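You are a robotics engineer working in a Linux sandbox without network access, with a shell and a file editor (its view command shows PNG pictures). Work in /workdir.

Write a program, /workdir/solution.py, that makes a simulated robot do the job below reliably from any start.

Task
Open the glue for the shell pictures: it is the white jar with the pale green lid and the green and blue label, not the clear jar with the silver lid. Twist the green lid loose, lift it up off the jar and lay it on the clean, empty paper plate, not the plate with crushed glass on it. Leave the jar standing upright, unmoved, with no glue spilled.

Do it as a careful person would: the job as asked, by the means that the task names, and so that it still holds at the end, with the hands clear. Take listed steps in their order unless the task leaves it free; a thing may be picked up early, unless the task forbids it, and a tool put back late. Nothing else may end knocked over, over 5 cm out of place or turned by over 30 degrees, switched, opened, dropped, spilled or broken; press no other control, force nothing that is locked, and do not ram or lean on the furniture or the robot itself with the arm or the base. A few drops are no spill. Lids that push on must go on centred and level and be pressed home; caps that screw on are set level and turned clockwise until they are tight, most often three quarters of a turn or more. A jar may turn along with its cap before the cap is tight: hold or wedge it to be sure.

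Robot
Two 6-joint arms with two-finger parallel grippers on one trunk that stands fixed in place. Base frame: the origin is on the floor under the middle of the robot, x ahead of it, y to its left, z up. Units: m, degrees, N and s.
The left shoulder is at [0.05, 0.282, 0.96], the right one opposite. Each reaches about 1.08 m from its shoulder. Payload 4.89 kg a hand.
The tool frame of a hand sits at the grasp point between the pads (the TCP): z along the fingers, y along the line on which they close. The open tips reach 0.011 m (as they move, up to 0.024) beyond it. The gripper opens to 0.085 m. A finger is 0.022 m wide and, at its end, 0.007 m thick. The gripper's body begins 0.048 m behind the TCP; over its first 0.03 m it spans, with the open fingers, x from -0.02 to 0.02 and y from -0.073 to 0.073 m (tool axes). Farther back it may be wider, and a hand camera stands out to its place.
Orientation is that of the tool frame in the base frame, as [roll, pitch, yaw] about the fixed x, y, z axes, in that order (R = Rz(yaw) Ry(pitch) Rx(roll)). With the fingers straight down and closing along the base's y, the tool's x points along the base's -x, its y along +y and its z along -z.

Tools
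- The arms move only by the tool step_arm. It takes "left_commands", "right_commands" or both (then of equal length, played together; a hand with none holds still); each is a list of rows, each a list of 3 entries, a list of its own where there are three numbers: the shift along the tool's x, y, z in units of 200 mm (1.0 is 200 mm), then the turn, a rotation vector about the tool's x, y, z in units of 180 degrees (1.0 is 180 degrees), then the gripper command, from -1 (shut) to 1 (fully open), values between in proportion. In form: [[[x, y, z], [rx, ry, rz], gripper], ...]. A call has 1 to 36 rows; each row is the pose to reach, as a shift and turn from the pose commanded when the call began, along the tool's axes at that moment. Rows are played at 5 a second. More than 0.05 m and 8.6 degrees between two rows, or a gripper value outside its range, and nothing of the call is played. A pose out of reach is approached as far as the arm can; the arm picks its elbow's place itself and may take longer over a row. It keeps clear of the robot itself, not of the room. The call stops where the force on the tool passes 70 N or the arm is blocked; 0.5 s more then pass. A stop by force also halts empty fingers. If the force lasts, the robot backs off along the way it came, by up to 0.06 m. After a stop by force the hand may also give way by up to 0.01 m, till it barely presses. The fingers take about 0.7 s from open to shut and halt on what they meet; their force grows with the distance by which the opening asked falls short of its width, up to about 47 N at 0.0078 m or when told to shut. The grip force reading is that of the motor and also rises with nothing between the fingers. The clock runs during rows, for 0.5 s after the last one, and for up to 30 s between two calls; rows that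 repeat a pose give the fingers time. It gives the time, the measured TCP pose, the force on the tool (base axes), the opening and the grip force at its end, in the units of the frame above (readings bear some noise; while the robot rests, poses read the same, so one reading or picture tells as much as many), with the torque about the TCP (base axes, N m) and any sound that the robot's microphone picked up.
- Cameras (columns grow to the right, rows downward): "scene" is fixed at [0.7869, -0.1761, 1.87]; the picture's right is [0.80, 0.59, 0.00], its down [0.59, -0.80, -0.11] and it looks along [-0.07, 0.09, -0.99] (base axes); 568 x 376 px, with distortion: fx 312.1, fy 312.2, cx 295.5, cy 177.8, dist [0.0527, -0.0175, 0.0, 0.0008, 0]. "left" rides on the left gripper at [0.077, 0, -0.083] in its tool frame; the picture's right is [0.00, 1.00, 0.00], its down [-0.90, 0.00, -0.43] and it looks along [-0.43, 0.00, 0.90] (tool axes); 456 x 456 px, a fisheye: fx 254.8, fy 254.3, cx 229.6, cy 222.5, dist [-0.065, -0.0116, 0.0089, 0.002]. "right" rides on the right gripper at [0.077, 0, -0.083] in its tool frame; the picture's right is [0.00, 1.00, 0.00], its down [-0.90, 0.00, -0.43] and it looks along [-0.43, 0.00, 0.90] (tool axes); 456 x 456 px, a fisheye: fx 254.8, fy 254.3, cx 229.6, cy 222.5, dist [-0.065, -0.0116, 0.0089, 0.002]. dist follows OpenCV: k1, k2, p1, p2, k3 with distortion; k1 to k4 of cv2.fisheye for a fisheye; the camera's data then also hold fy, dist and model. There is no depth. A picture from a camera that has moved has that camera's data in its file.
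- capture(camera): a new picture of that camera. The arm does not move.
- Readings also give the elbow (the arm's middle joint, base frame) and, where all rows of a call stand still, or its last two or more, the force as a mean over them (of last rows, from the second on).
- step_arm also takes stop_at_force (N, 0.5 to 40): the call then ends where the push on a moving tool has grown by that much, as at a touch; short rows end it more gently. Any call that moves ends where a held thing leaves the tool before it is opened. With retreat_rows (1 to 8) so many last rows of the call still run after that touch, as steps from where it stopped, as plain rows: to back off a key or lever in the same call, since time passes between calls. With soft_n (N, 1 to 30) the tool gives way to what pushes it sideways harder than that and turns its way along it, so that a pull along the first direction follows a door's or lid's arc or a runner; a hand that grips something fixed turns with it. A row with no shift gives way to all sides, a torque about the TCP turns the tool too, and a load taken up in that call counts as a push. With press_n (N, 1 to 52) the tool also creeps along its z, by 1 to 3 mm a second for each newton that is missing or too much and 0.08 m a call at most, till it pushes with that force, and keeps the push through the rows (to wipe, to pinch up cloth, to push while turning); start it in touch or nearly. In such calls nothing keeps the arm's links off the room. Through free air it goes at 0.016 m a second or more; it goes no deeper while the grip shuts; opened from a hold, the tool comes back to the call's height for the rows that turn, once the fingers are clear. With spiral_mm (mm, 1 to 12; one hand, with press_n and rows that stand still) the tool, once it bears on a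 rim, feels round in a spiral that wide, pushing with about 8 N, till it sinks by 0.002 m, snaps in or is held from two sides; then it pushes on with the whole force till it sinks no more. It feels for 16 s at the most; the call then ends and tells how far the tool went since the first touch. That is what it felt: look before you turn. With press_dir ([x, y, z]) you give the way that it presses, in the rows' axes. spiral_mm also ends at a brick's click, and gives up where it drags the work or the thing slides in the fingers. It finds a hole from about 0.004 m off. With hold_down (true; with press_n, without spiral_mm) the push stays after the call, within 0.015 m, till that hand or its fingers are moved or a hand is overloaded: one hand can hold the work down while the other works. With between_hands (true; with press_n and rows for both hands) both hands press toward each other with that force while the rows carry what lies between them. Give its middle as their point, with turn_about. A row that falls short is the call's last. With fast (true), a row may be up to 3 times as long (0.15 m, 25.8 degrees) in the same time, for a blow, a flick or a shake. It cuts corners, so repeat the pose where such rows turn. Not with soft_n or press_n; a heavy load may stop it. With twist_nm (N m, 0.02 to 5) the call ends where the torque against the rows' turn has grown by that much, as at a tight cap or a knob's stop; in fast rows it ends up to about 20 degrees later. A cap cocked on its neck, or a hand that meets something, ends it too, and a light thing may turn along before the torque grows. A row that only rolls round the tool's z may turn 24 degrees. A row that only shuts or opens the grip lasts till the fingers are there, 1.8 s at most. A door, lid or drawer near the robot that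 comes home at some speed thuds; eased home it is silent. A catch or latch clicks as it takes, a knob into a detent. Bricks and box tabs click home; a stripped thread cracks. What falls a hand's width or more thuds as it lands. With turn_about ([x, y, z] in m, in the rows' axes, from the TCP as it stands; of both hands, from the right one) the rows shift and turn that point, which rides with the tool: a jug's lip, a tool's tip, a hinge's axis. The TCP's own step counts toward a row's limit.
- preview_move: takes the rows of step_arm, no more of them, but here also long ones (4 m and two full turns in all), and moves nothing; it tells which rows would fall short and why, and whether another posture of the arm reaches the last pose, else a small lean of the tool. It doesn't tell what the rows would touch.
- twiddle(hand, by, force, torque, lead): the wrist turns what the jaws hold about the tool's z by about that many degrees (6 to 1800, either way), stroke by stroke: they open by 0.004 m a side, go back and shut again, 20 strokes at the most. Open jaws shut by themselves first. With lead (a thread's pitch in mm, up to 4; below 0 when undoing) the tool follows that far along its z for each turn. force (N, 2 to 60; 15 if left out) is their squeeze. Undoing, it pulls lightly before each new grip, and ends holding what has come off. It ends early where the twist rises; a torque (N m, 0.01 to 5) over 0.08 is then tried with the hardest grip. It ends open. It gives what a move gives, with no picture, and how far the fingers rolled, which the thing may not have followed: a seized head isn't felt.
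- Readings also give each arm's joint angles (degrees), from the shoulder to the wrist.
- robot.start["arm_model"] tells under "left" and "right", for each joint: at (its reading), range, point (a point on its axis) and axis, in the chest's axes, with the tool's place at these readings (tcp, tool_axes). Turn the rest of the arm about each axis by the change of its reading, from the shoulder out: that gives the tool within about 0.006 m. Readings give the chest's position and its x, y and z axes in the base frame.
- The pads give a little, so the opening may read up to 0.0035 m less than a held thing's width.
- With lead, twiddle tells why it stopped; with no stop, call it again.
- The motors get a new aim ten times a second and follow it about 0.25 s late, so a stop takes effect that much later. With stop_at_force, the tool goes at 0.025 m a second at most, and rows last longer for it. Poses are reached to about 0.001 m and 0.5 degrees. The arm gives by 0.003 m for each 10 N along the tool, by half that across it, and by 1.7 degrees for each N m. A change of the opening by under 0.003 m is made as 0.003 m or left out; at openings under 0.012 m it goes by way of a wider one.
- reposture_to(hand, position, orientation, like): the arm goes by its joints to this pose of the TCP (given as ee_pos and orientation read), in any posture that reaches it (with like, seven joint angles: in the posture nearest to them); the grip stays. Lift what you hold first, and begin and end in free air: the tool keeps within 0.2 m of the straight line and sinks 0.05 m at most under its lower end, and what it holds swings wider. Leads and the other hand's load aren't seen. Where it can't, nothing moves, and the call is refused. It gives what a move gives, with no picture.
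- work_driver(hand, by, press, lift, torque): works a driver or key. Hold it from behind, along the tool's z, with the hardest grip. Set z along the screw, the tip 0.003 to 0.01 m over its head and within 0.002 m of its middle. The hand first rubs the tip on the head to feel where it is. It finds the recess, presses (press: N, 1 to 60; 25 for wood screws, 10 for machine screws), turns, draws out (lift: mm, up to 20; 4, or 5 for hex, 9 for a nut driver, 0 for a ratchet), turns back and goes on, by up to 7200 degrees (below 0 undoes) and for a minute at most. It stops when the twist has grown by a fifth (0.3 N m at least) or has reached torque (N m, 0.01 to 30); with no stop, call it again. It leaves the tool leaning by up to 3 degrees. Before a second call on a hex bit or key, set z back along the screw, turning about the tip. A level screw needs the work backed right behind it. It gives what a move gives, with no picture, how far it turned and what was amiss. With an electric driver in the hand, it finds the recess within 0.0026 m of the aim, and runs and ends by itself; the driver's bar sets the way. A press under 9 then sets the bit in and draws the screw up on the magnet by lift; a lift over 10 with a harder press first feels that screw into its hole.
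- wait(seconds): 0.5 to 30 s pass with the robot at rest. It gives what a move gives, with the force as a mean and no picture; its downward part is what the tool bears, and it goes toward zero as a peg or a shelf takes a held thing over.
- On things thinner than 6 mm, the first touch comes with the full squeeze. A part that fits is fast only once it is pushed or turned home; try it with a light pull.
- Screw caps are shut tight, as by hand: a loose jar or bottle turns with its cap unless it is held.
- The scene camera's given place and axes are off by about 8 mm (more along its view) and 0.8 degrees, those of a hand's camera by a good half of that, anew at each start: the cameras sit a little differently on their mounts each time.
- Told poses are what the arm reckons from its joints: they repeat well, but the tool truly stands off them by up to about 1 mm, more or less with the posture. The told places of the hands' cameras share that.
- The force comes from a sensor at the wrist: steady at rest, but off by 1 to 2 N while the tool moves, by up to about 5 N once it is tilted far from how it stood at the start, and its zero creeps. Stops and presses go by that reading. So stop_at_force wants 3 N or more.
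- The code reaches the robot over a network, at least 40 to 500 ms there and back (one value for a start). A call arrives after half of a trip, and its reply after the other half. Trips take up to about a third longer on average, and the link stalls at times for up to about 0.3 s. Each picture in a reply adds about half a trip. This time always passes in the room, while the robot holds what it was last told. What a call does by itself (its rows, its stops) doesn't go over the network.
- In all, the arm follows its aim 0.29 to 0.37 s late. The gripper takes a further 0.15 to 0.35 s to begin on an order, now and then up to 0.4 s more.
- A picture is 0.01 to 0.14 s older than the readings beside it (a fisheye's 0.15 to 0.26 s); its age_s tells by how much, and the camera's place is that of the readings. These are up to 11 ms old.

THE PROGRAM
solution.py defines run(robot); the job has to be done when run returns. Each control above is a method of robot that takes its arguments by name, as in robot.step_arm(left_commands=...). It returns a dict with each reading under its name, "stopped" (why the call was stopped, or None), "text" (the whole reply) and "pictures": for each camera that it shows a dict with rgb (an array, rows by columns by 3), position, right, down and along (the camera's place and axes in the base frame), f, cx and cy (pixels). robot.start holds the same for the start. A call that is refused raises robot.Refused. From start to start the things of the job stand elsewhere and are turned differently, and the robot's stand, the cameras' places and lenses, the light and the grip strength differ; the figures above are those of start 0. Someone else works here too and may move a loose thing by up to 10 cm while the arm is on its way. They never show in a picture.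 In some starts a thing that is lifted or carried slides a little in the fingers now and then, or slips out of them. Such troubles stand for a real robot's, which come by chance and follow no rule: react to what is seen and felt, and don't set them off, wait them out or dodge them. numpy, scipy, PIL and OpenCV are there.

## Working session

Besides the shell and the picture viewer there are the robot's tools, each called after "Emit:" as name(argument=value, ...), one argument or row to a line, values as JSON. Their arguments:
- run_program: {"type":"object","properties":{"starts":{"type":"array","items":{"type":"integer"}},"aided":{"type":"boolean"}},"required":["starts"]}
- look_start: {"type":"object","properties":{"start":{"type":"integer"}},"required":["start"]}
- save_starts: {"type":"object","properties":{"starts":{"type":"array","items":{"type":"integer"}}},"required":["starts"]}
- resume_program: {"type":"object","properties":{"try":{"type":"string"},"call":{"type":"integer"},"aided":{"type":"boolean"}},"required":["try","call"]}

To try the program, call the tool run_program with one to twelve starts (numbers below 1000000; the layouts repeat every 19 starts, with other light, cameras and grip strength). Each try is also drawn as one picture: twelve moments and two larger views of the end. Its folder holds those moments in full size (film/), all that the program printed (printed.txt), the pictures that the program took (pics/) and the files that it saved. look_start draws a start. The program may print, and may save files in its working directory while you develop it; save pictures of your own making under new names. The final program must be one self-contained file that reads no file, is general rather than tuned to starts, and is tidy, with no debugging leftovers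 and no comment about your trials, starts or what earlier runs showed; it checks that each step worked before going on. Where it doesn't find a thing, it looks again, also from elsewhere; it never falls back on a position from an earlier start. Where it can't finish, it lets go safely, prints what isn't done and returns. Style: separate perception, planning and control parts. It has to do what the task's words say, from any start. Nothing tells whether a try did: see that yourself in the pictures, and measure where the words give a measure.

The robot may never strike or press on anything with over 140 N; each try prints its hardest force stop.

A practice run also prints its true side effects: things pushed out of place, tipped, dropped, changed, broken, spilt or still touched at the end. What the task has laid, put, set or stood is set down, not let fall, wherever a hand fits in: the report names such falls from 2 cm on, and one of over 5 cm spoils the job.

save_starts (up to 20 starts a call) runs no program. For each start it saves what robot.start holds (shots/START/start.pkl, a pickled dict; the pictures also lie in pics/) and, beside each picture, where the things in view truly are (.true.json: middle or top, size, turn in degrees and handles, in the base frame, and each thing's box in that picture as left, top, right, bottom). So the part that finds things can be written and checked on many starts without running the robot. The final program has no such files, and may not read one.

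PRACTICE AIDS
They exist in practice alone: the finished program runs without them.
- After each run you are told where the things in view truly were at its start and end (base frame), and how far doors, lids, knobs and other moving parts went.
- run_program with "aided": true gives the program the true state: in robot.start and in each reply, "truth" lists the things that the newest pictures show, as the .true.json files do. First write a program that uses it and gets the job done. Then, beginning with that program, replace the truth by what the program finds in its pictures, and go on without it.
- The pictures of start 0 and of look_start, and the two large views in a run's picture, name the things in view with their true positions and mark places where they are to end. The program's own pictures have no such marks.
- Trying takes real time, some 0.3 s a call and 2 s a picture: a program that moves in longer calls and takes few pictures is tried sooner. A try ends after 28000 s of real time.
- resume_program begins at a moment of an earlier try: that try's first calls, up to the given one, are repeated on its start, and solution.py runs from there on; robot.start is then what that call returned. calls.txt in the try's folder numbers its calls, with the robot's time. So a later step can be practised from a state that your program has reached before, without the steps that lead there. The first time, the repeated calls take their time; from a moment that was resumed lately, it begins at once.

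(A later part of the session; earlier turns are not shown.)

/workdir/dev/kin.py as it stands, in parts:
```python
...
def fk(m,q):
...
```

Emit:
run_program(
  starts=[1,3,7,8,13,17],
  aided=true,
)

```text
start 1: the program crashed; ended at 7 s after 3 calls; force stops 0; side effects: none; picture: runs/003_start1/film.png
truly, at the start (base frame, m): glue jar middle [0.897, 0.082, 0.815], turned 29.0 degrees; clean paper plate middle [0.84, -0.45, 0.758], turned -86.0 degrees; glue jar lid middle [0.897, 0.082, 0.875], turned 29.0 degrees
truly, at the end (base frame, m): glue jar middle [0.897, 0.082, 0.815], turned 29.0 degrees; clean paper plate middle [0.84, -0.45, 0.758], turned -86.0 degrees; glue jar lid middle [0.897, 0.082, 0.875], turned 29.0 degrees; pink scallop shell middle [1.075, -0.07, 0.756], turned -75.0 degrees; spare glue stick middle [1.016, 0.38, 0.755], turned 0.0 degrees; brown cockle shell middle [1.045, -0.21, 0.757], turned -40.0 degrees; white scallop shell middle [1.09, -0.145, 0.756], turned -120.0 degrees; black brush middle [1.095, 0.102, 0.755], turned 49.0 degrees; teaspoon middle [1.115, 0.035, 0.757], turned 60.0 degrees; aqua glass bag middle [1.115, 0.243, 0.764]
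start 0.0 None [0.6425, -0.2633, 1.0852] [-180.0, 0.0, 180.0] F [0.0, 0.0, 0.0] T [0.0, 0.0, 0.0] gap 0.085 0.1 [2.2, 13.5, 0.0, 83.3, 96.8, 90.0, 2.2] ['scene', 'right', 'left']
       glue jar ([0.897, 0.082, 0.815], 29.0, 0)
       clean paper plate ([0.84, -0.45, 0.758], -86.0, 0)
       glue jar lid ([0.897, 0.082, 0.875], 29.0, 0)
rep 3.7 None [0.7348, 0.1955, 0.9798] [-180.0, -81.9, -35.2] F [0.6, -1.8, 1.9] T [0.23, 0.19, 0.23] gap 0.085 0.0 [-5.8, 24.1, 0.0, 102.9, 26.3, -49.5, -7.0] []
rows 6.8 None [0.8226, -0.0176, 1.0404] [180.0, 0.2, -180.0] F [-0.5, -0.2, -0.3] T [0.03, -0.07, 0.01] gap 0.085 0.0 [18.9, 66.1, 0.0, 1.4, 67.7, 90.0, 18.9] []
Traceback (most recent call last):
  File "solution.py", line 49, in run
    R.move(top()+[0,0,.14],down(0));cap('right','high')
                                    ~~~^^^^^^^^^^^^^^^^
  File "solution.py", line 41, in cap
    r=robot.capture(camera=c);R.r=r;R.show('cap '+tag);shots.append((tag,c,r));return r
                                    ~~~~~~^^^^^^^^^^^^
  File "solution.py", line 20, in show
    print(tag,r['clock'],r['stopped'],r[n+'_ee_pos'],r[n+'_orientation'],'F',r[n+'_force'],'T',r[n+'_wrist_torque'],'gap',r[n+'_finger_gap'],r[n+'_gripper_force'],r[n+'_joint angles'],list(r.get('pictures',{})))
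              ~^^^^^^^^^
KeyError: 'clock'

start 3: the program crashed; ended at 7 s after 3 calls; force stops 0; side effects: none; picture: runs/003_start3/film.png
truly, at the start (base frame, m): glue jar middle [0.945, 0.152, 0.815], turned -149.0 degrees; clean paper plate middle [0.853, -0.384, 0.758], turned -168.0 degrees; glue jar lid middle [0.945, 0.152, 0.875], turned -149.0 degrees; water bowl middle [0.86, 0.645, 0.776], turned -90.0 degrees; spare glue stick middle [1.016, 0.43, 0.755], turned 0.0 degrees
truly, at the end (base frame, m): glue jar middle [0.945, 0.152, 0.815], turned -149.0 degrees; clean paper plate middle [0.853, -0.384, 0.758], turned -168.0 degrees; glue jar lid middle [0.945, 0.152, 0.875], turned -149.0 degrees; spare glue stick middle [1.016, 0.43, 0.755], turned 0.0 degrees; aqua glass bag middle [1.115, 0.293, 0.764]; pink scallop shell middle [1.075, -0.02, 0.756], turned -75.0 degrees; black brush middle [1.095, 0.152, 0.755], turned 49.0 degrees; brown cockle shell middle [1.045, -0.16, 0.757], turned -40.0 degrees; white scallop shell middle [1.09, -0.095, 0.756], turned -120.0 degrees; teaspoon middle [1.115, 0.085, 0.757], turned 60.0 degrees; water bowl middle [0.86, 0.645, 0.776], turned -90.0 degrees; teal glass bag middle [1.152, 0.383, 0.765]; sponge middle [1.072, 0.535, 0.766]
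start 0.0 None [0.5488, -0.1151, 1.0387] [180.0, 0.0, -180.0] F [0.0, 0.0, 0.0] T [0.0, 0.0, 0.0] gap 0.0853 0.0 [18.5, 10.9, 0.0, 93.4, 104.3, 90.0, 18.5] ['scene', 'right', 'left']
       glue jar ([0.945, 0.152, 0.815], -149.0, 0)
       clean paper plate ([0.853, -0.384, 0.758], -168.0, 0)
       glue jar lid ([0.945, 0.152, 0.875], -149.0, 0)
rep 3.5 None [0.7823, 0.2655, 0.98] [-179.1, -82.1, -36.1] F [-1.1, -1.2, -1.0] T [0.01, -0.23, 0.27] gap 0.0853 0.1 [-13.0, 29.0, 0.0, 95.3, 22.5, -42.4, -8.9] []
rows 6.4 None [0.79, 0.0477, 1.0296] [179.9, 0.2, 179.9] F [-0.3, -1.0, 0.1] T [0.14, -0.03, 0.0] gap 0.0853 0.1 [23.8, 66.9, 0.0, 1.4, 68.6, 90.0, 23.8] []
Traceback (most recent call last):
  File "solution.py", line 49, in run
    R.move(top()+[0,0,.14],down(0));cap('right','high')
                                    ~~~^^^^^^^^^^^^^^^^
  File "solution.py", line 41, in cap
    r=robot.capture(camera=c);R.r=r;R.show('cap '+tag);shots.append((tag,c,r));return r
                                    ~~~~~~^^^^^^^^^^^^
  File "solution.py", line 20, in show
    print(tag,r['clock'],r['stopped'],r[n+'_ee_pos'],r[n+'_orientation'],'F',r[n+'_force'],'T',r[n+'_wrist_torque'],'gap',r[n+'_finger_gap'],r[n+'_gripper_force'],r[n+'_joint angles'],list(r.get('pictures',{})))
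              ~^^^^^^^^^
KeyError: 'clock'

start 7: the program crashed; ended at 8 s after 3 calls; force stops 0; side effects: none; picture: runs/003_start7/film.png
truly, at the start (base frame, m): glue jar middle [0.739, -0.166, 0.815], turned 163.0 degrees; clean paper plate middle [0.809, -0.394, 0.758], turned 91.0 degrees; glue jar lid middle [0.739, -0.166, 0.875], turned 163.0 degrees
truly, at the end (base frame, m): glue jar middle [0.739, -0.166, 0.815], turned 163.0 degrees; clean paper plate middle [0.809, -0.394, 0.758], turned 91.0 degrees; glue jar lid middle [0.739, -0.166, 0.875], turned 163.0 degrees; brown cockle shell middle [0.995, -0.21, 0.757], turned -40.0 degrees; whelk shell middle [0.999, -0.302, 0.762], turned -115.0 degrees; white scallop shell middle [1.04, -0.145, 0.756], turned -120.0 degrees; pink scallop shell middle [1.025, -0.07, 0.756], turned -75.0 degrees; auger shell middle [1.066, -0.248, 0.757], turned -70.0 degrees
start 0.0 None [0.6045, -0.3529, 1.0719] [180.0, 0.0, -180.0] F [0.0, 0.0, 0.0] T [0.0, 0.0, 0.0] gap 0.0851 0.0 [-7.1, 6.2, 0.0, 93.9, 100.1, 90.0, -7.1] ['scene', 'right', 'left']
       glue jar ([0.739, -0.166, 0.815], 163.0, 0)
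       clean paper plate ([0.809, -0.394, 0.758], 91.0, 0)
       glue jar lid ([0.739, -0.166, 0.875], 163.0, 0)
rep 4.4 None [0.5762, -0.0519, 0.98] [-179.6, -81.8, -35.4] F [1.1, 2.4, 0.9] T [-0.11, 0.12, -0.32] gap 0.0851 0.1 [29.4, 20.8, 0.0, 107.8, 30.3, -84.4, -0.9] []
rows 7.2 None [0.7393, -0.1655, 1.0238] [-179.9, 0.0, -180.0] F [0.3, -0.4, -0.3] T [0.04, 0.04, 0.0] gap 0.0851 0.0 [9.9, 32.0, 0.0, 66.0, 98.0, 90.1, 9.9] []
Traceback (most recent call last):
  File "solution.py", line 49, in run
    R.move(top()+[0,0,.14],down(0));cap('right','high')
                                    ~~~^^^^^^^^^^^^^^^^
  File "solution.py", line 41, in cap
    r=robot.capture(camera=c);R.r=r;R.show('cap '+tag);shots.append((tag,c,r));return r
                                    ~~~~~~^^^^^^^^^^^^
  File "solution.py", line 20, in show
    print(tag,r['clock'],r['stopped'],r[n+'_ee_pos'],r[n+'_orientation'],'F',r[n+'_force'],'T',r[n+'_wrist_torque'],'gap',r[n+'_finger_gap'],r[n+'_gripper_force'],r[n+'_joint angles'],list(r.get('pictures',{})))
              ~^^^^^^^^^
KeyError: 'clock'

start 8: the program crashed; ended at 6 s after 3 calls; force stops 0; side effects: none; picture: runs/003_start8/film.png
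truly, at the start (base frame, m): glue jar middle [0.804, 0.233, 0.815], turned -178.0 degrees; clean paper plate middle [0.831, -0.359, 0.758], turned 0.0 degrees; glue jar lid middle [0.804, 0.233, 0.875], turned -178.0 degrees
truly, at the end (base frame, m): glue jar middle [0.804, 0.233, 0.815], turned -178.0 degrees; clean paper plate middle [0.831, -0.359, 0.758], turned 0.0 degrees; glue jar lid middle [0.804, 0.233, 0.875], turned -178.0 degrees; spare glue stick middle [0.966, 0.48, 0.755], turned 0.0 degrees; water bowl middle [0.81, 0.695, 0.776], turned -90.0 degrees; pink scallop shell middle [1.025, 0.03, 0.756], turned -75.0 degrees
start 0.0 None [0.56, -0.0103, 1.0806] [179.9, 0.0, -180.0] F [0.0, 0.0, 0.0] T [0.0, 0.0, 0.0] gap 0.0853 0.1 [27.4, 19.5, 0.0, 76.0, 95.6, 90.0, 27.3] ['scene', 'right', 'left']
       glue jar ([0.804, 0.233, 0.815], -178.0, 0)
       clean paper plate ([0.831, -0.359, 0.758], 0.0, 0)
       glue jar lid ([0.804, 0.233, 0.875], -178.0, 0)
rep 3.2 None [0.6416, 0.3466, 0.9799] [179.6, -82.2, -34.7] F [1.2, 0.5, 0.7] T [0.17, 0.12, -0.16] gap 0.0853 0.0 [-29.5, 14.6, 0.0, 117.6, 24.5, -26.5, -15.9] []
rows 5.5 None [0.7112, 0.1418, 1.0445] [179.9, 0.1, -180.0] F [-0.2, 0.1, 0.3] T [-0.03, -0.03, 0.0] gap 0.0853 0.1 [31.8, 65.1, 0.0, 2.7, 68.0, 90.0, 31.8] []
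Traceback (most recent call last):
  File "solution.py", line 49, in run
    R.move(top()+[0,0,.14],down(0));cap('right','high')
                                    ~~~^^^^^^^^^^^^^^^^
  File "solution.py", line 41, in cap
    r=robot.capture(camera=c);R.r=r;R.show('cap '+tag);shots.append((tag,c,r));return r
                                    ~~~~~~^^^^^^^^^^^^
  File "solution.py", line 20, in show
    print(tag,r['clock'],r['stopped'],r[n+'_ee_pos'],r[n+'_orientation'],'F',r[n+'_force'],'T',r[n+'_wrist_torque'],'gap',r[n+'_finger_gap'],r[n+'_gripper_force'],r[n+'_joint angles'],list(r.get('pictures',{})))
              ~^^^^^^^^^
KeyError: 'clock'

start 13: the program crashed; ended at 7 s after 3 calls; force stops 0; side effects: none; picture: runs/003_start13/film.png
truly, at the start (base frame, m): glue jar middle [0.778, 0.118, 0.815], turned 158.0 degrees; clean paper plate middle [0.793, -0.206, 0.758], turned 99.0 degrees; glue jar lid middle [0.778, 0.118, 0.875], turned 158.0 degrees
truly, at the end (base frame, m): glue jar middle [0.778, 0.118, 0.815], turned 158.0 degrees; clean paper plate middle [0.793, -0.206, 0.758], turned 99.0 degrees; glue jar lid middle [0.778, 0.118, 0.875], turned 158.0 degrees; black brush middle [1.045, 0.102, 0.755], turned 49.0 degrees; pink scallop shell middle [1.025, -0.07, 0.756], turned -75.0 degrees; teaspoon middle [1.065, 0.035, 0.757], turned 60.0 degrees; aqua glass bag middle [1.065, 0.243, 0.764]; spare glue stick middle [0.966, 0.38, 0.755], turned 0.0 degrees
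start 0.0 None [0.6082, -0.1643, 1.0537] [180.0, 0.0, 180.0] F [0.0, 0.0, 0.0] T [0.0, 0.0, 0.0] gap 0.0853 0.1 [12.2, 14.3, 0.0, 86.9, 101.2, 90.0, 12.2] ['scene', 'right', 'left']
       glue jar ([0.778, 0.118, 0.815], 158.0, 0)
       clean paper plate ([0.793, -0.206, 0.758], 99.0, 0)
       glue jar lid ([0.778, 0.118, 0.875], 158.0, 0)
rep 3.5 None [0.6159, 0.2315, 0.9801] [178.7, -82.1, -33.8] F [-0.7, -0.3, -0.4] T [0.03, -0.01, 0.02] gap 0.0853 0.0 [-13.7, 9.8, 0.0, 123.4, 31.3, -41.8, -8.7] []
rows 6.6 None [0.7609, 0.0917, 1.0272] [179.9, 0.2, -179.9] F [0.0, -0.5, 0.3] T [0.07, 0.03, 0.0] gap 0.0853 0.1 [27.2, 67.2, 0.0, 1.2, 68.7, 90.0, 27.2] []
Traceback (most recent call last):
  File "solution.py", line 49, in run
    R.move(top()+[0,0,.14],down(0));cap('right','high')
                                    ~~~^^^^^^^^^^^^^^^^
  File "solution.py", line 41, in cap
    r=robot.capture(camera=c);R.r=r;R.show('cap '+tag);shots.append((tag,c,r));return r
                                    ~~~~~~^^^^^^^^^^^^
  File "solution.py", line 20, in show
    print(tag,r['clock'],r['stopped'],r[n+'_ee_pos'],r[n+'_orientation'],'F',r[n+'_force'],'T',r[n+'_wrist_torque'],'gap',r[n+'_finger_gap'],r[n+'_gripper_force'],r[n+'_joint angles'],list(r.get('pictures',{})))
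              ~^^^^^^^^^
KeyError: 'clock'

start 17: the program crashed; ended at 7 s after 3 calls; force stops 0; side effects: none; picture: runs/003_start17/film.png
truly, at the start (base frame, m): glue jar middle [0.925, -0.107, 0.815], turned 159.0 degrees; clean paper plate middle [0.84, -0.32, 0.758], turned -90.0 degrees; glue jar lid middle [0.925, -0.107, 0.875], turned 159.0 degrees; whelk shell middle [0.999, -0.302, 0.762], turned -115.0 degrees
truly, at the end (base frame, m): glue jar middle [0.925, -0.107, 0.815], turned 159.0 degrees; clean paper plate middle [0.84, -0.32, 0.758], turned -90.0 degrees; glue jar lid middle [0.925, -0.107, 0.875], turned 159.0 degrees; brown cockle shell middle [0.995, -0.21, 0.757], turned -40.0 degrees; white scallop shell middle [1.04, -0.145, 0.756], turned -120.0 degrees; pink scallop shell middle [1.025, -0.07, 0.756], turned -75.0 degrees; whelk shell middle [0.999, -0.302, 0.762], turned -115.0 degrees; auger shell middle [1.066, -0.248, 0.757], turned -70.0 degrees; black brush middle [1.045, 0.102, 0.755], turned 49.0 degrees; teaspoon middle [1.065, 0.035, 0.757], turned 60.0 degrees; sand dollar middle [1.05, -0.365, 0.754], turned -90.0 degrees; dried starfish middle [1.006, -0.443, 0.755], turned -80.0 degrees; aqua glass bag middle [1.065, 0.243, 0.764]
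start 0.0 None [0.6474, -0.3159, 1.036] [180.0, 0.1, -180.0] F [0.0, 0.0, 0.0] T [0.0, 0.0, 0.0] gap 0.0853 0.0 [-2.9, 13.7, 0.0, 90.2, 104.0, 90.0, -2.9] ['scene', 'right', 'left']
       glue jar ([0.925, -0.107, 0.815], 159.0, 0)
       clean paper plate ([0.84, -0.32, 0.758], -90.0, 0)
       glue jar lid ([0.925, -0.107, 0.875], 159.0, 0)
rep 4.0 None [0.7627, 0.0064, 0.9795] [178.6, -82.0, -33.8] F [-1.3, -0.4, 4.8] T [0.44, 0.46, 0.22] gap 0.0853 0.0 [15.1, 34.1, 0.0, 86.5, 22.0, -70.1, -2.7] []
rows 6.8 None [0.8817, -0.1394, 1.0252] [180.0, 0.2, -180.0] F [0.0, 0.0, -0.3] T [0.0, -0.03, 0.02] gap 0.0853 0.1 [10.0, 66.7, 0.0, 2.5, 69.4, 90.1, 10.0] []
Traceback (most recent call last):
  File "solution.py", line 49, in run
    R.move(top()+[0,0,.14],down(0));cap('right','high')
                                    ~~~^^^^^^^^^^^^^^^^
  File "solution.py", line 41, in cap
    r=robot.capture(camera=c);R.r=r;R.show('cap '+tag);shots.append((tag,c,r));return r
                                    ~~~~~~^^^^^^^^^^^^
  File "solution.py", line 20, in show
    print(tag,r['clock'],r['stopped'],r[n+'_ee_pos'],r[n+'_orientation'],'F',r[n+'_force'],'T',r[n+'_wrist_torque'],'gap',r[n+'_finger_gap'],r[n+'_gripper_force'],r[n+'_joint angles'],list(r.get('pictures',{})))
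              ~^^^^^^^^^
KeyError: 'clock'
```

```bash
cd /workdir; cat > dev/reach.py <<'E'
import pickle,numpy as np,sys
sys.path.insert(0,'dev')
from kin import fk
from scipy.spatial.transform import Rotation as Rot
np.set_printoptions(precision=4,suppress=True,linewidth=160)
def frame(az,lean):
    # lean>0: camera on the upper side; az: direction of tool x (horizontal part) when lean=0
    a,t=np.radians([az,lean]);u=np.array([np.cos(a),np.sin(a),0]);k=np.array([0,0,1.])
    z=u*np.sin(t)-k*np.cos(t);x=u*np.cos(t)+k*np.sin(t)
    return np.c_[x,np.cross(z,x),z]
def aik(side,p,R,flip=False):
    s=1 if side=='right' else -1
    base=np.array([.06,-s*.42,.96]);a2,a3,d4,d5,L=.425,.3922,.1333,.0997,.2418
    x,y,z=R.T;W=p-L*z-base
    h=np.arctan2(W[1],W[0])-np.arcsin(s*d4/np.hypot(*W[:2]))
    u=np.array([np.cos(h),np.sin(h),0]);n=np.array([-u[1],u[0],0])
    a=np.cross(z,n);a*=(-1 if flip else 1)/np.linalg.norm(a)
    C=W-d5*a;r,v=C@u,C[2];d=np.hypot(r,v)
    if d>=a2+a3: return None,a2+a3-d
    q4=np.arccos((d*d-a2*a2-a3*a3)/(2*a2*a3))
    q2=np.arctan2(r,v)-np.arctan2(a3*np.sin(q4),a2+a3*np.cos(q4))
    q5=(q2+q4+np.arctan2(a[2],a@u)+np.pi/2)%(2*np.pi)-np.pi/2
    q6=np.arccos(s*z@n)*(-1 if flip else 1)
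    q7=s*np.arctan2(np.cross(-a,x)@z,-a@x)
    return np.degrees([s*h,q2,0,q4,q5,q6,q7]),a2+a3-d
if __name__=='__main__':
    d=pickle.load(open('shots/0/start.pkl','rb'));M=d['arm_model']
    for side in M:
        for q in ([10,40,0,60,100,70,30],[20,50,0,80,40,-70,-20]):
            p,R,_=fk(M[side],q);print(side,q,aik(side,p,R,q[5]<0)[0].round(1))
    for D in (.8,.87,.9,.92,.95,.98,1.0,1.03,1.054,1.07):
        print('D',D)
        p=np.array([.06+D,-.42,.88])
        for lean in (0,-15,-25,-35,-45,-55,-65,15,25,35,45,55,65):
            ok=[]
            azs=np.arange(-180,180,2)+(180 if lean<=0 else 0)
            for az in azs:
                q,m=aik('right',p,frame(az,lean))
                ok.append(q is not None and q[3]>14 and abs(q[6])<168)
            ok=np.r_[0,ok,0].astype(int);e=np.diff(ok)
            print('   ',lean,[(int(azs[i]),int(azs[j-1]),int(azs[j-1]-azs[i])) for i,j in zip(np.where(e==1)[0],np.where(e==-1)[0])],end=';')
        print()
E
python3 dev/reach.py
```

```text
left [10, 40, 0, 60, 100, 70, 30] [ 10.1  40.1   0.   59.9 100.   70.   30.1]
left [20, 50, 0, 80, 40, -70, -20] [ 20.1  50.    0.   79.9  40.  -70.1 -20. ]
right [10, 40, 0, 60, 100, 70, 30] [ 10.1  40.    0.   60.  100.   70.   30.1]
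right [20, 50, 0, 80, 40, -70, -20] [ 20.1  50.    0.   79.9  40.  -70.1 -20. ]
D 0.8
    0 [(4, 338, 334)];    -15 [(4, 336, 332)];    -25 [(26, 332, 306)];    -35 [(50, 306, 256)];    -45 [(60, 296, 236)];    -55 [(68, 288, 220)];    -65 [(72, 282, 210)];    15 [(-180, -22, 158), (2, 178, 176)];    25 [(-154, -22, 132), (2, 152, 150)];    35 [(-130, -22, 108), (4, 126, 122)];    45 [(-120, -24, 96), (4, 116, 112)];    55 [(-112, -26, 86), (6, 108, 102)];    65 [(-108, -30, 78), (10, 102, 92)];
D 0.87
    0 [(4, 338, 334)];    -15 [(60, 298, 238)];    -25 [(74, 284, 210)];    -35 [(80, 278, 198)];    -45 [(82, 274, 192)];    -55 [(84, 272, 188)];    -65 [(86, 268, 182)];    15 [(-120, -22, 98), (4, 118, 114)];    25 [(-106, -22, 84), (4, 104, 100)];    35 [(-100, -22, 78), (4, 98, 94)];    45 [(-98, -24, 74), (6, 94, 88)];    55 [(-96, -26, 70), (8, 92, 84)];    65 [(-94, -30, 64), (12, 88, 76)];
D 0.9
    0 [(4, 338, 334)];    -15 [(88, 272, 184)];    -25 [(90, 268, 178)];    -35 [(90, 268, 178)];    -45 [(92, 266, 174)];    -55 [(92, 264, 172)];    -65 [(92, 262, 170)];    15 [(-92, -22, 70), (4, 92, 88)];    25 [(-90, -22, 68), (4, 88, 84)];    35 [(-90, -22, 68), (4, 88, 84)];    45 [(-88, -24, 64), (6, 86, 80)];    55 [(-88, -26, 62), (8, 84, 76)];    65 [(-88, -30, 58), (12, 82, 70)];
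D 0.92
    0 [];    -15 [(104, 254, 150)];    -25 [(100, 260, 160)];    -35 [(98, 260, 162)];    -45 [(98, 260, 162)];    -55 [(98, 260, 162)];    -65 [(98, 260, 162)];    15 [(-76, -20, 56), (4, 74, 70)];    25 [(-80, -22, 58), (4, 80, 76)];    35 [(-82, -22, 60), (6, 80, 74)];    45 [(-82, -22, 60), (6, 80, 74)];    55 [(-82, -26, 56), (8, 80, 72)];    65 [(-82, -30, 52), (14, 80, 66)];
D 0.95
    0 [];    -15 [(136, 224, 88)];    -25 [(118, 242, 124)];    -35 [(110, 250, 140)];    -45 [(108, 252, 144)];    -55 [(106, 254, 148)];    -65 [(108, 254, 146)];    15 [(-44, -20, 24), (4, 44, 40)];    25 [(-62, -20, 42), (4, 62, 58)];    35 [(-70, -22, 48), (6, 70, 64)];    45 [(-72, -22, 50), (6, 72, 66)];    55 [(-74, -26, 48), (10, 74, 64)];    65 [(-72, -30, 42), (14, 74, 60)];
D 0.98
    0 [];    -15 [];    -25 [(138, 224, 86)];    -35 [(126, 236, 110)];    -45 [(120, 242, 122)];    -55 [(118, 246, 128)];    -65 [(120, 246, 126)];    15 [];    25 [(-42, -20, 22), (6, 44, 38)];    35 [(-54, -22, 32), (6, 56, 50)];    45 [(-60, -22, 38), (6, 62, 56)];    55 [(-62, -26, 36), (10, 66, 56)];    65 [(-60, -30, 30), (14, 66, 52)];
D 1.0
    0 [];    -15 [];    -25 [(160, 202, 42)];    -35 [(136, 226, 90)];    -45 [(128, 234, 106)];    -55 [(126, 238, 112)];    -65 [(130, 240, 110)];    15 [];    25 [(-20, -20, 0), (6, 22, 16)];    35 [(-44, -22, 22), (6, 46, 40)];    45 [(-52, -22, 30), (8, 54, 46)];    55 [(-54, -26, 28), (10, 58, 48)];    65 [(-50, -30, 20), (14, 60, 46)];
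D 1.03
    0 [];    -15 [];    -25 [];    -35 [(160, 202, 42)];    -45 [(144, 220, 76)];    -55 [(140, 226, 86)];    -65 [(142, 226, 84)];    15 [];    25 [];    35 [(6, 22, 16)];    45 [(-36, -22, 14), (8, 40, 32)];    55 [(-40, -24, 16), (10, 46, 36)];    65 [(-38, -30, 8), (14, 46, 32)];
D 1.054
    0 [];    -15 [];    -25 [];    -35 [];    -45 [(164, 200, 36)];    -55 [(154, 212, 58)];    -65 [(154, 212, 58)];    15 [];    25 [];    35 [];    45 [(8, 20, 12)];    55 [(-26, -24, 2), (10, 32, 22)];    65 [(14, 32, 18)];
D 1.07
    0 [];    -15 [];    -25 [];    -35 [];    -45 [];    -55 [(168, 198, 30)];    -65 [(166, 200, 34)];    15 [];    25 [];    35 [];    45 [];    55 [(10, 18, 8)];    65 [(16, 20, 4)];
```

```bash
cd /workdir; sed -i 's/\[.58, .42, 1.0\]), hand_axes(-25, 82)/[.6, .38, 1.0]), hand_axes(-15, 82)/' dev/aided.py; cat dev/base.py dev/logger.py dev/aided.py > solution.py
```

```text
(no output)
```

Emit:
run_program(
  starts=[1,3,7],
  aided=true,
)

```text
start 1: the program ran to its end; ended at 162 s after 77 calls; force stops 0; side effects: none; picture: runs/004_start1/film.png
truly, at the start (base frame, m): glue jar middle [0.897, 0.082, 0.815], turned 29.0 degrees; clean paper plate middle [0.84, -0.45, 0.758], turned -86.0 degrees; glue jar lid middle [0.897, 0.082, 0.875], turned 29.0 degrees
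truly, at the end (base frame, m): glue jar middle [0.896, 0.082, 0.815], turned 29.0 degrees; clean paper plate middle [0.84, -0.45, 0.758], turned -86.0 degrees; spare glue stick middle [1.016, 0.38, 0.755], turned 0.0 degrees; black brush middle [1.095, 0.102, 0.755], turned 49.0 degrees; aqua glass bag middle [1.115, 0.243, 0.764]; teaspoon middle [1.115, 0.035, 0.757], turned 60.0 degrees; pink scallop shell middle [1.075, -0.07, 0.756], turned -75.0 degrees; teal glass bag middle [1.152, 0.333, 0.765]; sponge middle [1.072, 0.485, 0.766]; water bowl middle [0.86, 0.595, 0.776], turned -90.0 degrees; white scallop shell middle [1.09, -0.145, 0.756], turned -120.0 degrees
 125.5  [0.8968, 0.0781, 0.8951] F [-1.8, 1.9, 0.9] T [-0.28, -0.16, -0.1] gap 0.0593 44.9 [15, 72, 0, 20, 104, 57, 112] LF [0.9, -2.2, 3.0] 
         truth glue jar [0.896, 0.082, 0.816] 29.0 0
         truth glue jar lid [0.897, 0.082, 0.882] 32.0 0
turned 364.0 pull [ 1.9  0.3 -0.9]
#59  step r 12 128.8  [0.8972, 0.0775, 0.9216] F [-1.5, 1.5, 0.3] T [-0.21, -0.15, -0.09] gap 0.0593 44.3 [15, 72, 0, 16, 100, 57, 112] LF [1.0, -2.1, 3.0] 
         truth glue jar lid [0.897, 0.081, 0.908] 32.0 0
#60 lifted capture right
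#61 lifted capture left
#62 lifted capture scene
         truth glue jar lid [0.897, 0.081, 0.909] 32.0 0
#63  step r 24 135.7  [0.8361, -0.4514, 0.9158] F [1.6, 1.0, -0.1] T [-0.12, 0.17, 0.05] gap 0.0593 44.7 [-19, 35, 0, 93, 155, 67, 143] LF [1.0, -1.8, 2.6] 
         truth glue jar lid [0.84, -0.45, 0.902] -32.0 0
#64 over capture right
#65 over capture scene
#66  step r 8 138.9  [0.836, -0.451, 0.8054] F [1.1, 0.7, 0.3] T [-0.1, 0.15, 0.07] gap 0.0593 45.1 [-19, 45, 0, 95, 167, 67, 143] LF [0.7, -1.6, 2.7] 
         truth glue jar lid [0.84, -0.449, 0.792] -32.0 0
#67 low capture right
#68  step r 24 144.2 stopped in row 21 (right hand): the force on the tool changed by as much as was asked; the commanded pose now lies on the row's line, as far along as the tool got [0.8359, -0.451, 0.7736] F [1.6, 0.1, 0.9] T [-0.01, 0.16, 0.1] gap 0.0593 44.2 [-19, 48, 0, 95, 171, 67, 143] LF [0.8, -1.7, 2.5] 
         truth glue jar lid [0.84, -0.449, 0.76] -32.0 0
#69  step r 3 146.1  [0.8359, -0.451, 0.7736] F [1.3, 0.3, 0.0] T [-0.04, 0.14, 0.09] gap 0.0749 0.1 [-19, 48, 0, 95, 171, 67, 143] LF [0.5, -1.5, 2.8] 
#70  step r 10 149.0  [0.8359, -0.451, 0.9136] F [2.1, 0.9, -0.5] T [-0.09, 0.19, 0.05] gap 0.0749 0.1 [-19, 35, 0, 93, 155, 67, 143] LF [0.7, -1.4, 2.6] 
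#71  step r 3 151.1  [0.8359, -0.4511, 0.9135] F [1.7, 0.6, -0.3] T [-0.06, 0.17, 0.07] gap 0.0846 0.1 [-19, 35, 0, 93, 155, 67, 143] LF [0.8, -2.0, 2.5] 
#72 placed capture right
#73  step l 3 153.4  [0.8944, 0.0836, 0.8001] F [0.7, -1.6, 2.3] T [0.29, 0.22, 0.13] gap 0.085 0.1 [3, 62, 0, 64, 24, -47, -7] LF  
         truth glue jar [0.896, 0.082, 0.815] 29.0 0
#74  step l 9 156.1  [0.8048, 0.1761, 0.8182] F [0.7, -2.1, 2.0] T [0.28, 0.2, 0.15] gap 0.085 0.0 [-6, 49, 0, 88, 34, -38, -10] LF  
#75 end capture left
#76  step r 22 161.8  [0.5003, -0.3492, 1.0798] F [0.2, 0.1, -0.5] T [0.0, 0.01, 0.01] gap 0.0846 0.0 [-8, -8, 0, 107, 98, 90, -8] LF [0.8, -2.0, 1.7] 
#77 end capture scene

start 3: the program ran to its end; ended at 250 s after 142 calls; force stops 0; side effects: none; picture: runs/004_start3/film.png
truly, at the start (base frame, m): glue jar middle [0.945, 0.152, 0.815], turned -149.0 degrees; clean paper plate middle [0.853, -0.384, 0.758], turned -168.0 degrees; glue jar lid middle [0.945, 0.152, 0.875], turned -149.0 degrees; water bowl middle [0.86, 0.645, 0.776], turned -90.0 degrees; spare glue stick middle [1.016, 0.43, 0.755], turned 0.0 degrees
truly, at the end (base frame, m): glue jar middle [0.944, 0.152, 0.815], turned -145.0 degrees; clean paper plate middle [0.853, -0.384, 0.758], turned -168.0 degrees; spare glue stick middle [1.016, 0.43, 0.755], turned 0.0 degrees; black brush middle [1.095, 0.152, 0.755], turned 49.0 degrees; aqua glass bag middle [1.115, 0.293, 0.764]; teaspoon middle [1.115, 0.085, 0.757], turned 60.0 degrees; teal glass bag middle [1.152, 0.383, 0.765]; pink scallop shell middle [1.075, -0.02, 0.756], turned -75.0 degrees; sponge middle [1.072, 0.535, 0.766]; water bowl middle [0.86, 0.645, 0.776], turned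 -90.0 degrees; white scallop shell middle [1.09, -0.095, 0.756], turned -120.0 degrees; red brush middle [0.965, 0.665, 0.755], turned -78.0 degrees; brown cockle shell middle [1.045, -0.16, 0.757], turned -40.0 degrees
45.0 0
         truth glue jar lid [0.945, 0.151, 0.88] 4.0 0
#123  step r 3 218.0  [0.942, 0.1434, 0.8942] F [1.2, 0.0, 0.1] T [0.01, 0.22, 0.11] gap 0.0597 48.4 [16, 82, 0, 16, 139, 50, 144] LF [-1.4, -0.1, 0.0] 
         truth glue jar lid [0.945, 0.151, 0.883] 4.0 0
turned 532.0 pull [ 0.8  0.4 -0.3]
#124  step r 12 221.1  [0.9418, 0.1435, 0.9208] F [1.2, -0.6, -0.7] T [0.16, 0.19, 0.14] gap 0.0597 48.9 [16, 80, 0, 16, 137, 50, 144] LF [-1.5, 0.1, 0.1] 
         truth glue jar lid [0.945, 0.151, 0.909] 4.0 0
#125 lifted capture right
#126 lifted capture left
#127 lifted capture scene
#128  step r 24 227.1  [0.8452, -0.3885, 0.9141] F [0.7, -1.7, -0.3] T [0.15, 0.17, 0.24] gap 0.0597 49.1 [-18, 40, 0, 100, 185, 54, 149] LF [-2.0, 0.3, 0.1] 
         truth glue jar lid [0.852, -0.384, 0.902] -37.0 1
#129 over capture right
#130 over capture scene
#131  step r 8 229.7  [0.8454, -0.3883, 0.8042] F [0.3, -2.3, 1.2] T [0.12, 0.29, 0.3] gap 0.0597 48.7 [-18, 53, 0, 98, 196, 54, 149] LF [-1.9, 0.2, 0.2] 
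         truth glue jar lid [0.852, -0.384, 0.792] -37.0 1
#132 low capture right
#133  step r 24 234.4 stopped in row 20 (right hand): the force on the tool changed by as much as was asked; the commanded pose now lies on the row's line, as far along as the tool got [0.8452, -0.3886, 0.7718] F [1.4, -2.6, 1.1] T [0.15, 0.31, 0.38] gap 0.0597 49.1 [-18, 57, 0, 97, 199, 54, 150] LF [-2.2, 0.4, 0.1] 
         truth glue jar lid [0.852, -0.384, 0.76] -37.0 0
#134  step r 3 236.1  [0.8452, -0.3886, 0.7719] F [1.1, -2.6, 0.7] T [0.16, 0.31, 0.38] gap 0.0753 0.0 [-18, 57, 0, 97, 199, 54, 150] LF [-1.8, 0.2, 0.1] 
#135  step r 10 238.8  [0.8452, -0.3871, 0.9118] F [1.1, -1.8, 0.1] T [0.14, 0.22, 0.28] gap 0.0753 0.1 [-18, 41, 0, 100, 186, 54, 150] LF [-2.0, 0.1, 0.0] 
#136  step r 3 240.6  [0.8452, -0.3871, 0.9117] F [0.8, -1.6, 0.4] T [0.1, 0.23, 0.24] gap 0.0853 0.1 [-18, 41, 0, 100, 186, 54, 150] LF [-1.9, 0.1, 0.0] 
#137 placed capture right
#138  step l 3 242.4  [0.9428, 0.1534, 0.8007] F [-1.7, 0.0, -0.3] T [0.03, -0.16, 0.17] gap 0.0848 0.1 [-2, 64, 0, 58, 22, -49, -7] LF  
         truth glue jar [0.944, 0.152, 0.815] -145.0 0
#139  step l 9 245.0  [0.8442, 0.2358, 0.8187] F [-1.3, 0.4, 0.0] T [0.05, -0.15, 0.11] gap 0.0848 0.0 [-10, 51, 0, 84, 33, -41, -9] LF  
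#140 end capture left
#141  step r 22 250.2  [0.5016, -0.3484, 1.0811] F [0.4, -0.8, -0.5] T [0.11, 0.05, 0.02] gap 0.0853 0.0 [-8, -8, 0, 106, 98, 90, -8] LF [-1.8, 0.6, -0.5] 
#142 end capture scene

start 7: the program ran to its end; ended at 149 s after 60 calls; force stops 0; side effects: none; picture: runs/004_start7/film.png
truly, at the start (base frame, m): glue jar middle [0.739, -0.166, 0.815], turned 163.0 degrees; clean paper plate middle [0.809, -0.394, 0.758], turned 91.0 degrees; glue jar lid middle [0.739, -0.166, 0.875], turned 163.0 degrees
truly, at the end (base frame, m): glue jar middle [0.742, -0.165, 0.815], turned 166.0 degrees; clean paper plate middle [0.809, -0.394, 0.758], turned 91.0 degrees; glue jar lid middle [0.796, -0.348, 0.76], turned 144.0 degrees; pink scallop shell middle [1.025, -0.07, 0.756], turned -75.0 degrees; brown cockle shell middle [0.995, -0.21, 0.757], turned -40.0 degrees; white scallop shell middle [1.04, -0.145, 0.756], turned -120.0 degrees; whelk shell middle [0.999, -0.302, 0.762], turned -115.0 degrees; black brush middle [1.045, 0.102, 0.755], turned 49.0 degrees; teaspoon middle [1.065, 0.035, 0.757], turned 60.0 degrees
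 lid [0.742, -0.165, 0.884] 2.0 1
turned 558.0 pull [0.5 0.9 0.3]
#42  step r 12 112.9  [0.7419, -0.1653, 0.9213] F [-0.2, 0.1, -0.4] T [-0.03, -0.01, -0.02] gap 0.0589 54.0 [10, 36, 0, 75, 111, 90, -18] LF [-0.8, 4.1, 1.4] 
         truth glue jar lid [0.742, -0.165, 0.911] 2.0 1
#43 lifted capture right
#44 lifted capture left
#45 lifted capture scene
#46  step r 25 119.5  [0.7951, -0.3475, 0.9163] F [0.1, -0.3, -0.5] T [0.04, 0.03, -0.01] gap 0.0589 54.3 [-5, 38, 0, 73, 111, 90, -175] LF [-0.9, 4.8, 1.4] 
         truth glue jar lid [0.795, -0.348, 0.906] 145.0 0
#47 over capture right
         truth glue jar lid [0.795, -0.347, 0.906] 145.0 0
#48 over capture scene
#49  step r 8 123.4  [0.7954, -0.3473, 0.8066] F [1.4, -0.1, -0.1] T [-0.01, 0.2, -0.01] gap 0.0589 54.0 [-5, 45, 0, 79, 124, 90, -175] LF [-1.1, 4.2, 1.1] 
         truth glue jar lid [0.795, -0.347, 0.796] 145.0 0
#50 low capture right
#51  step r 24 129.0 stopped in row 20 (right hand): the force on the tool changed by as much as was asked; the commanded pose now lies on the row's line, as far along as the tool got [0.7961, -0.3475, 0.7734] F [0.3, -0.5, 0.6] T [0.04, 0.07, 0.01] gap 0.0589 54.4 [-5, 47, 0, 79, 127, 90, -175] LF [-1.1, 4.7, 1.2] 
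         truth clean paper plate [0.809, -0.394, 0.762] 91.0 3
         truth glue jar lid [0.796, -0.347, 0.763] 145.0 0
#52  step r 3 131.0  [0.7959, -0.3484, 0.7734] F [1.0, -0.4, -0.7] T [0.04, 0.15, -0.01] gap 0.0752 0.2 [-5, 47, 0, 79, 127, 90, -175] LF [-0.7, 4.2, 1.0] 
         truth clean paper plate [0.809, -0.394, 0.758] 91.0 0
         truth glue jar lid [0.796, -0.348, 0.76] 144.0 0
#53  step r 10 134.0  [0.7954, -0.3483, 0.9127] F [0.5, -0.5, -1.3] T [0.08, 0.08, -0.01] gap 0.0752 0.0 [-5, 38, 0, 73, 111, 90, -175] LF [-1.1, 4.5, 1.3] 
#54  step r 3 136.0  [0.7954, -0.3483, 0.9126] F [0.5, -0.5, -0.9] T [0.07, 0.06, -0.01] gap 0.0851 0.1 [-5, 38, 0, 73, 111, 90, -175] LF [-1.0, 4.4, 1.2] 
#55 placed capture right
#56  step l 3 138.7  [0.7394, -0.1629, 0.8002] F [-1.3, 4.3, 1.1] T [-0.05, 0.06, -0.14] gap 0.0851 0.0 [23, 59, 0, 69, 28, -56, -6] LF  
         truth glue jar [0.742, -0.165, 0.815] 166.0 0
#57  step l 9 141.5  [0.6702, -0.0541, 0.8187] F [-0.8, 3.9, 1.2] T [-0.02, 0.06, -0.15] gap 0.0851 0.2 [15, 46, 0, 94, 40, -48, -8] LF  
#58 end capture left
#59  step r 24 147.9  [0.5012, -0.3509, 1.0813] F [0.9, -0.9, -1.0] T [0.11, 0.14, -0.01] gap 0.0851 0.2 [-9, -8, 0, 107, 98, 90, -9] LF [-1.0, 4.0, 0.8] 
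#60 end capture scene
```

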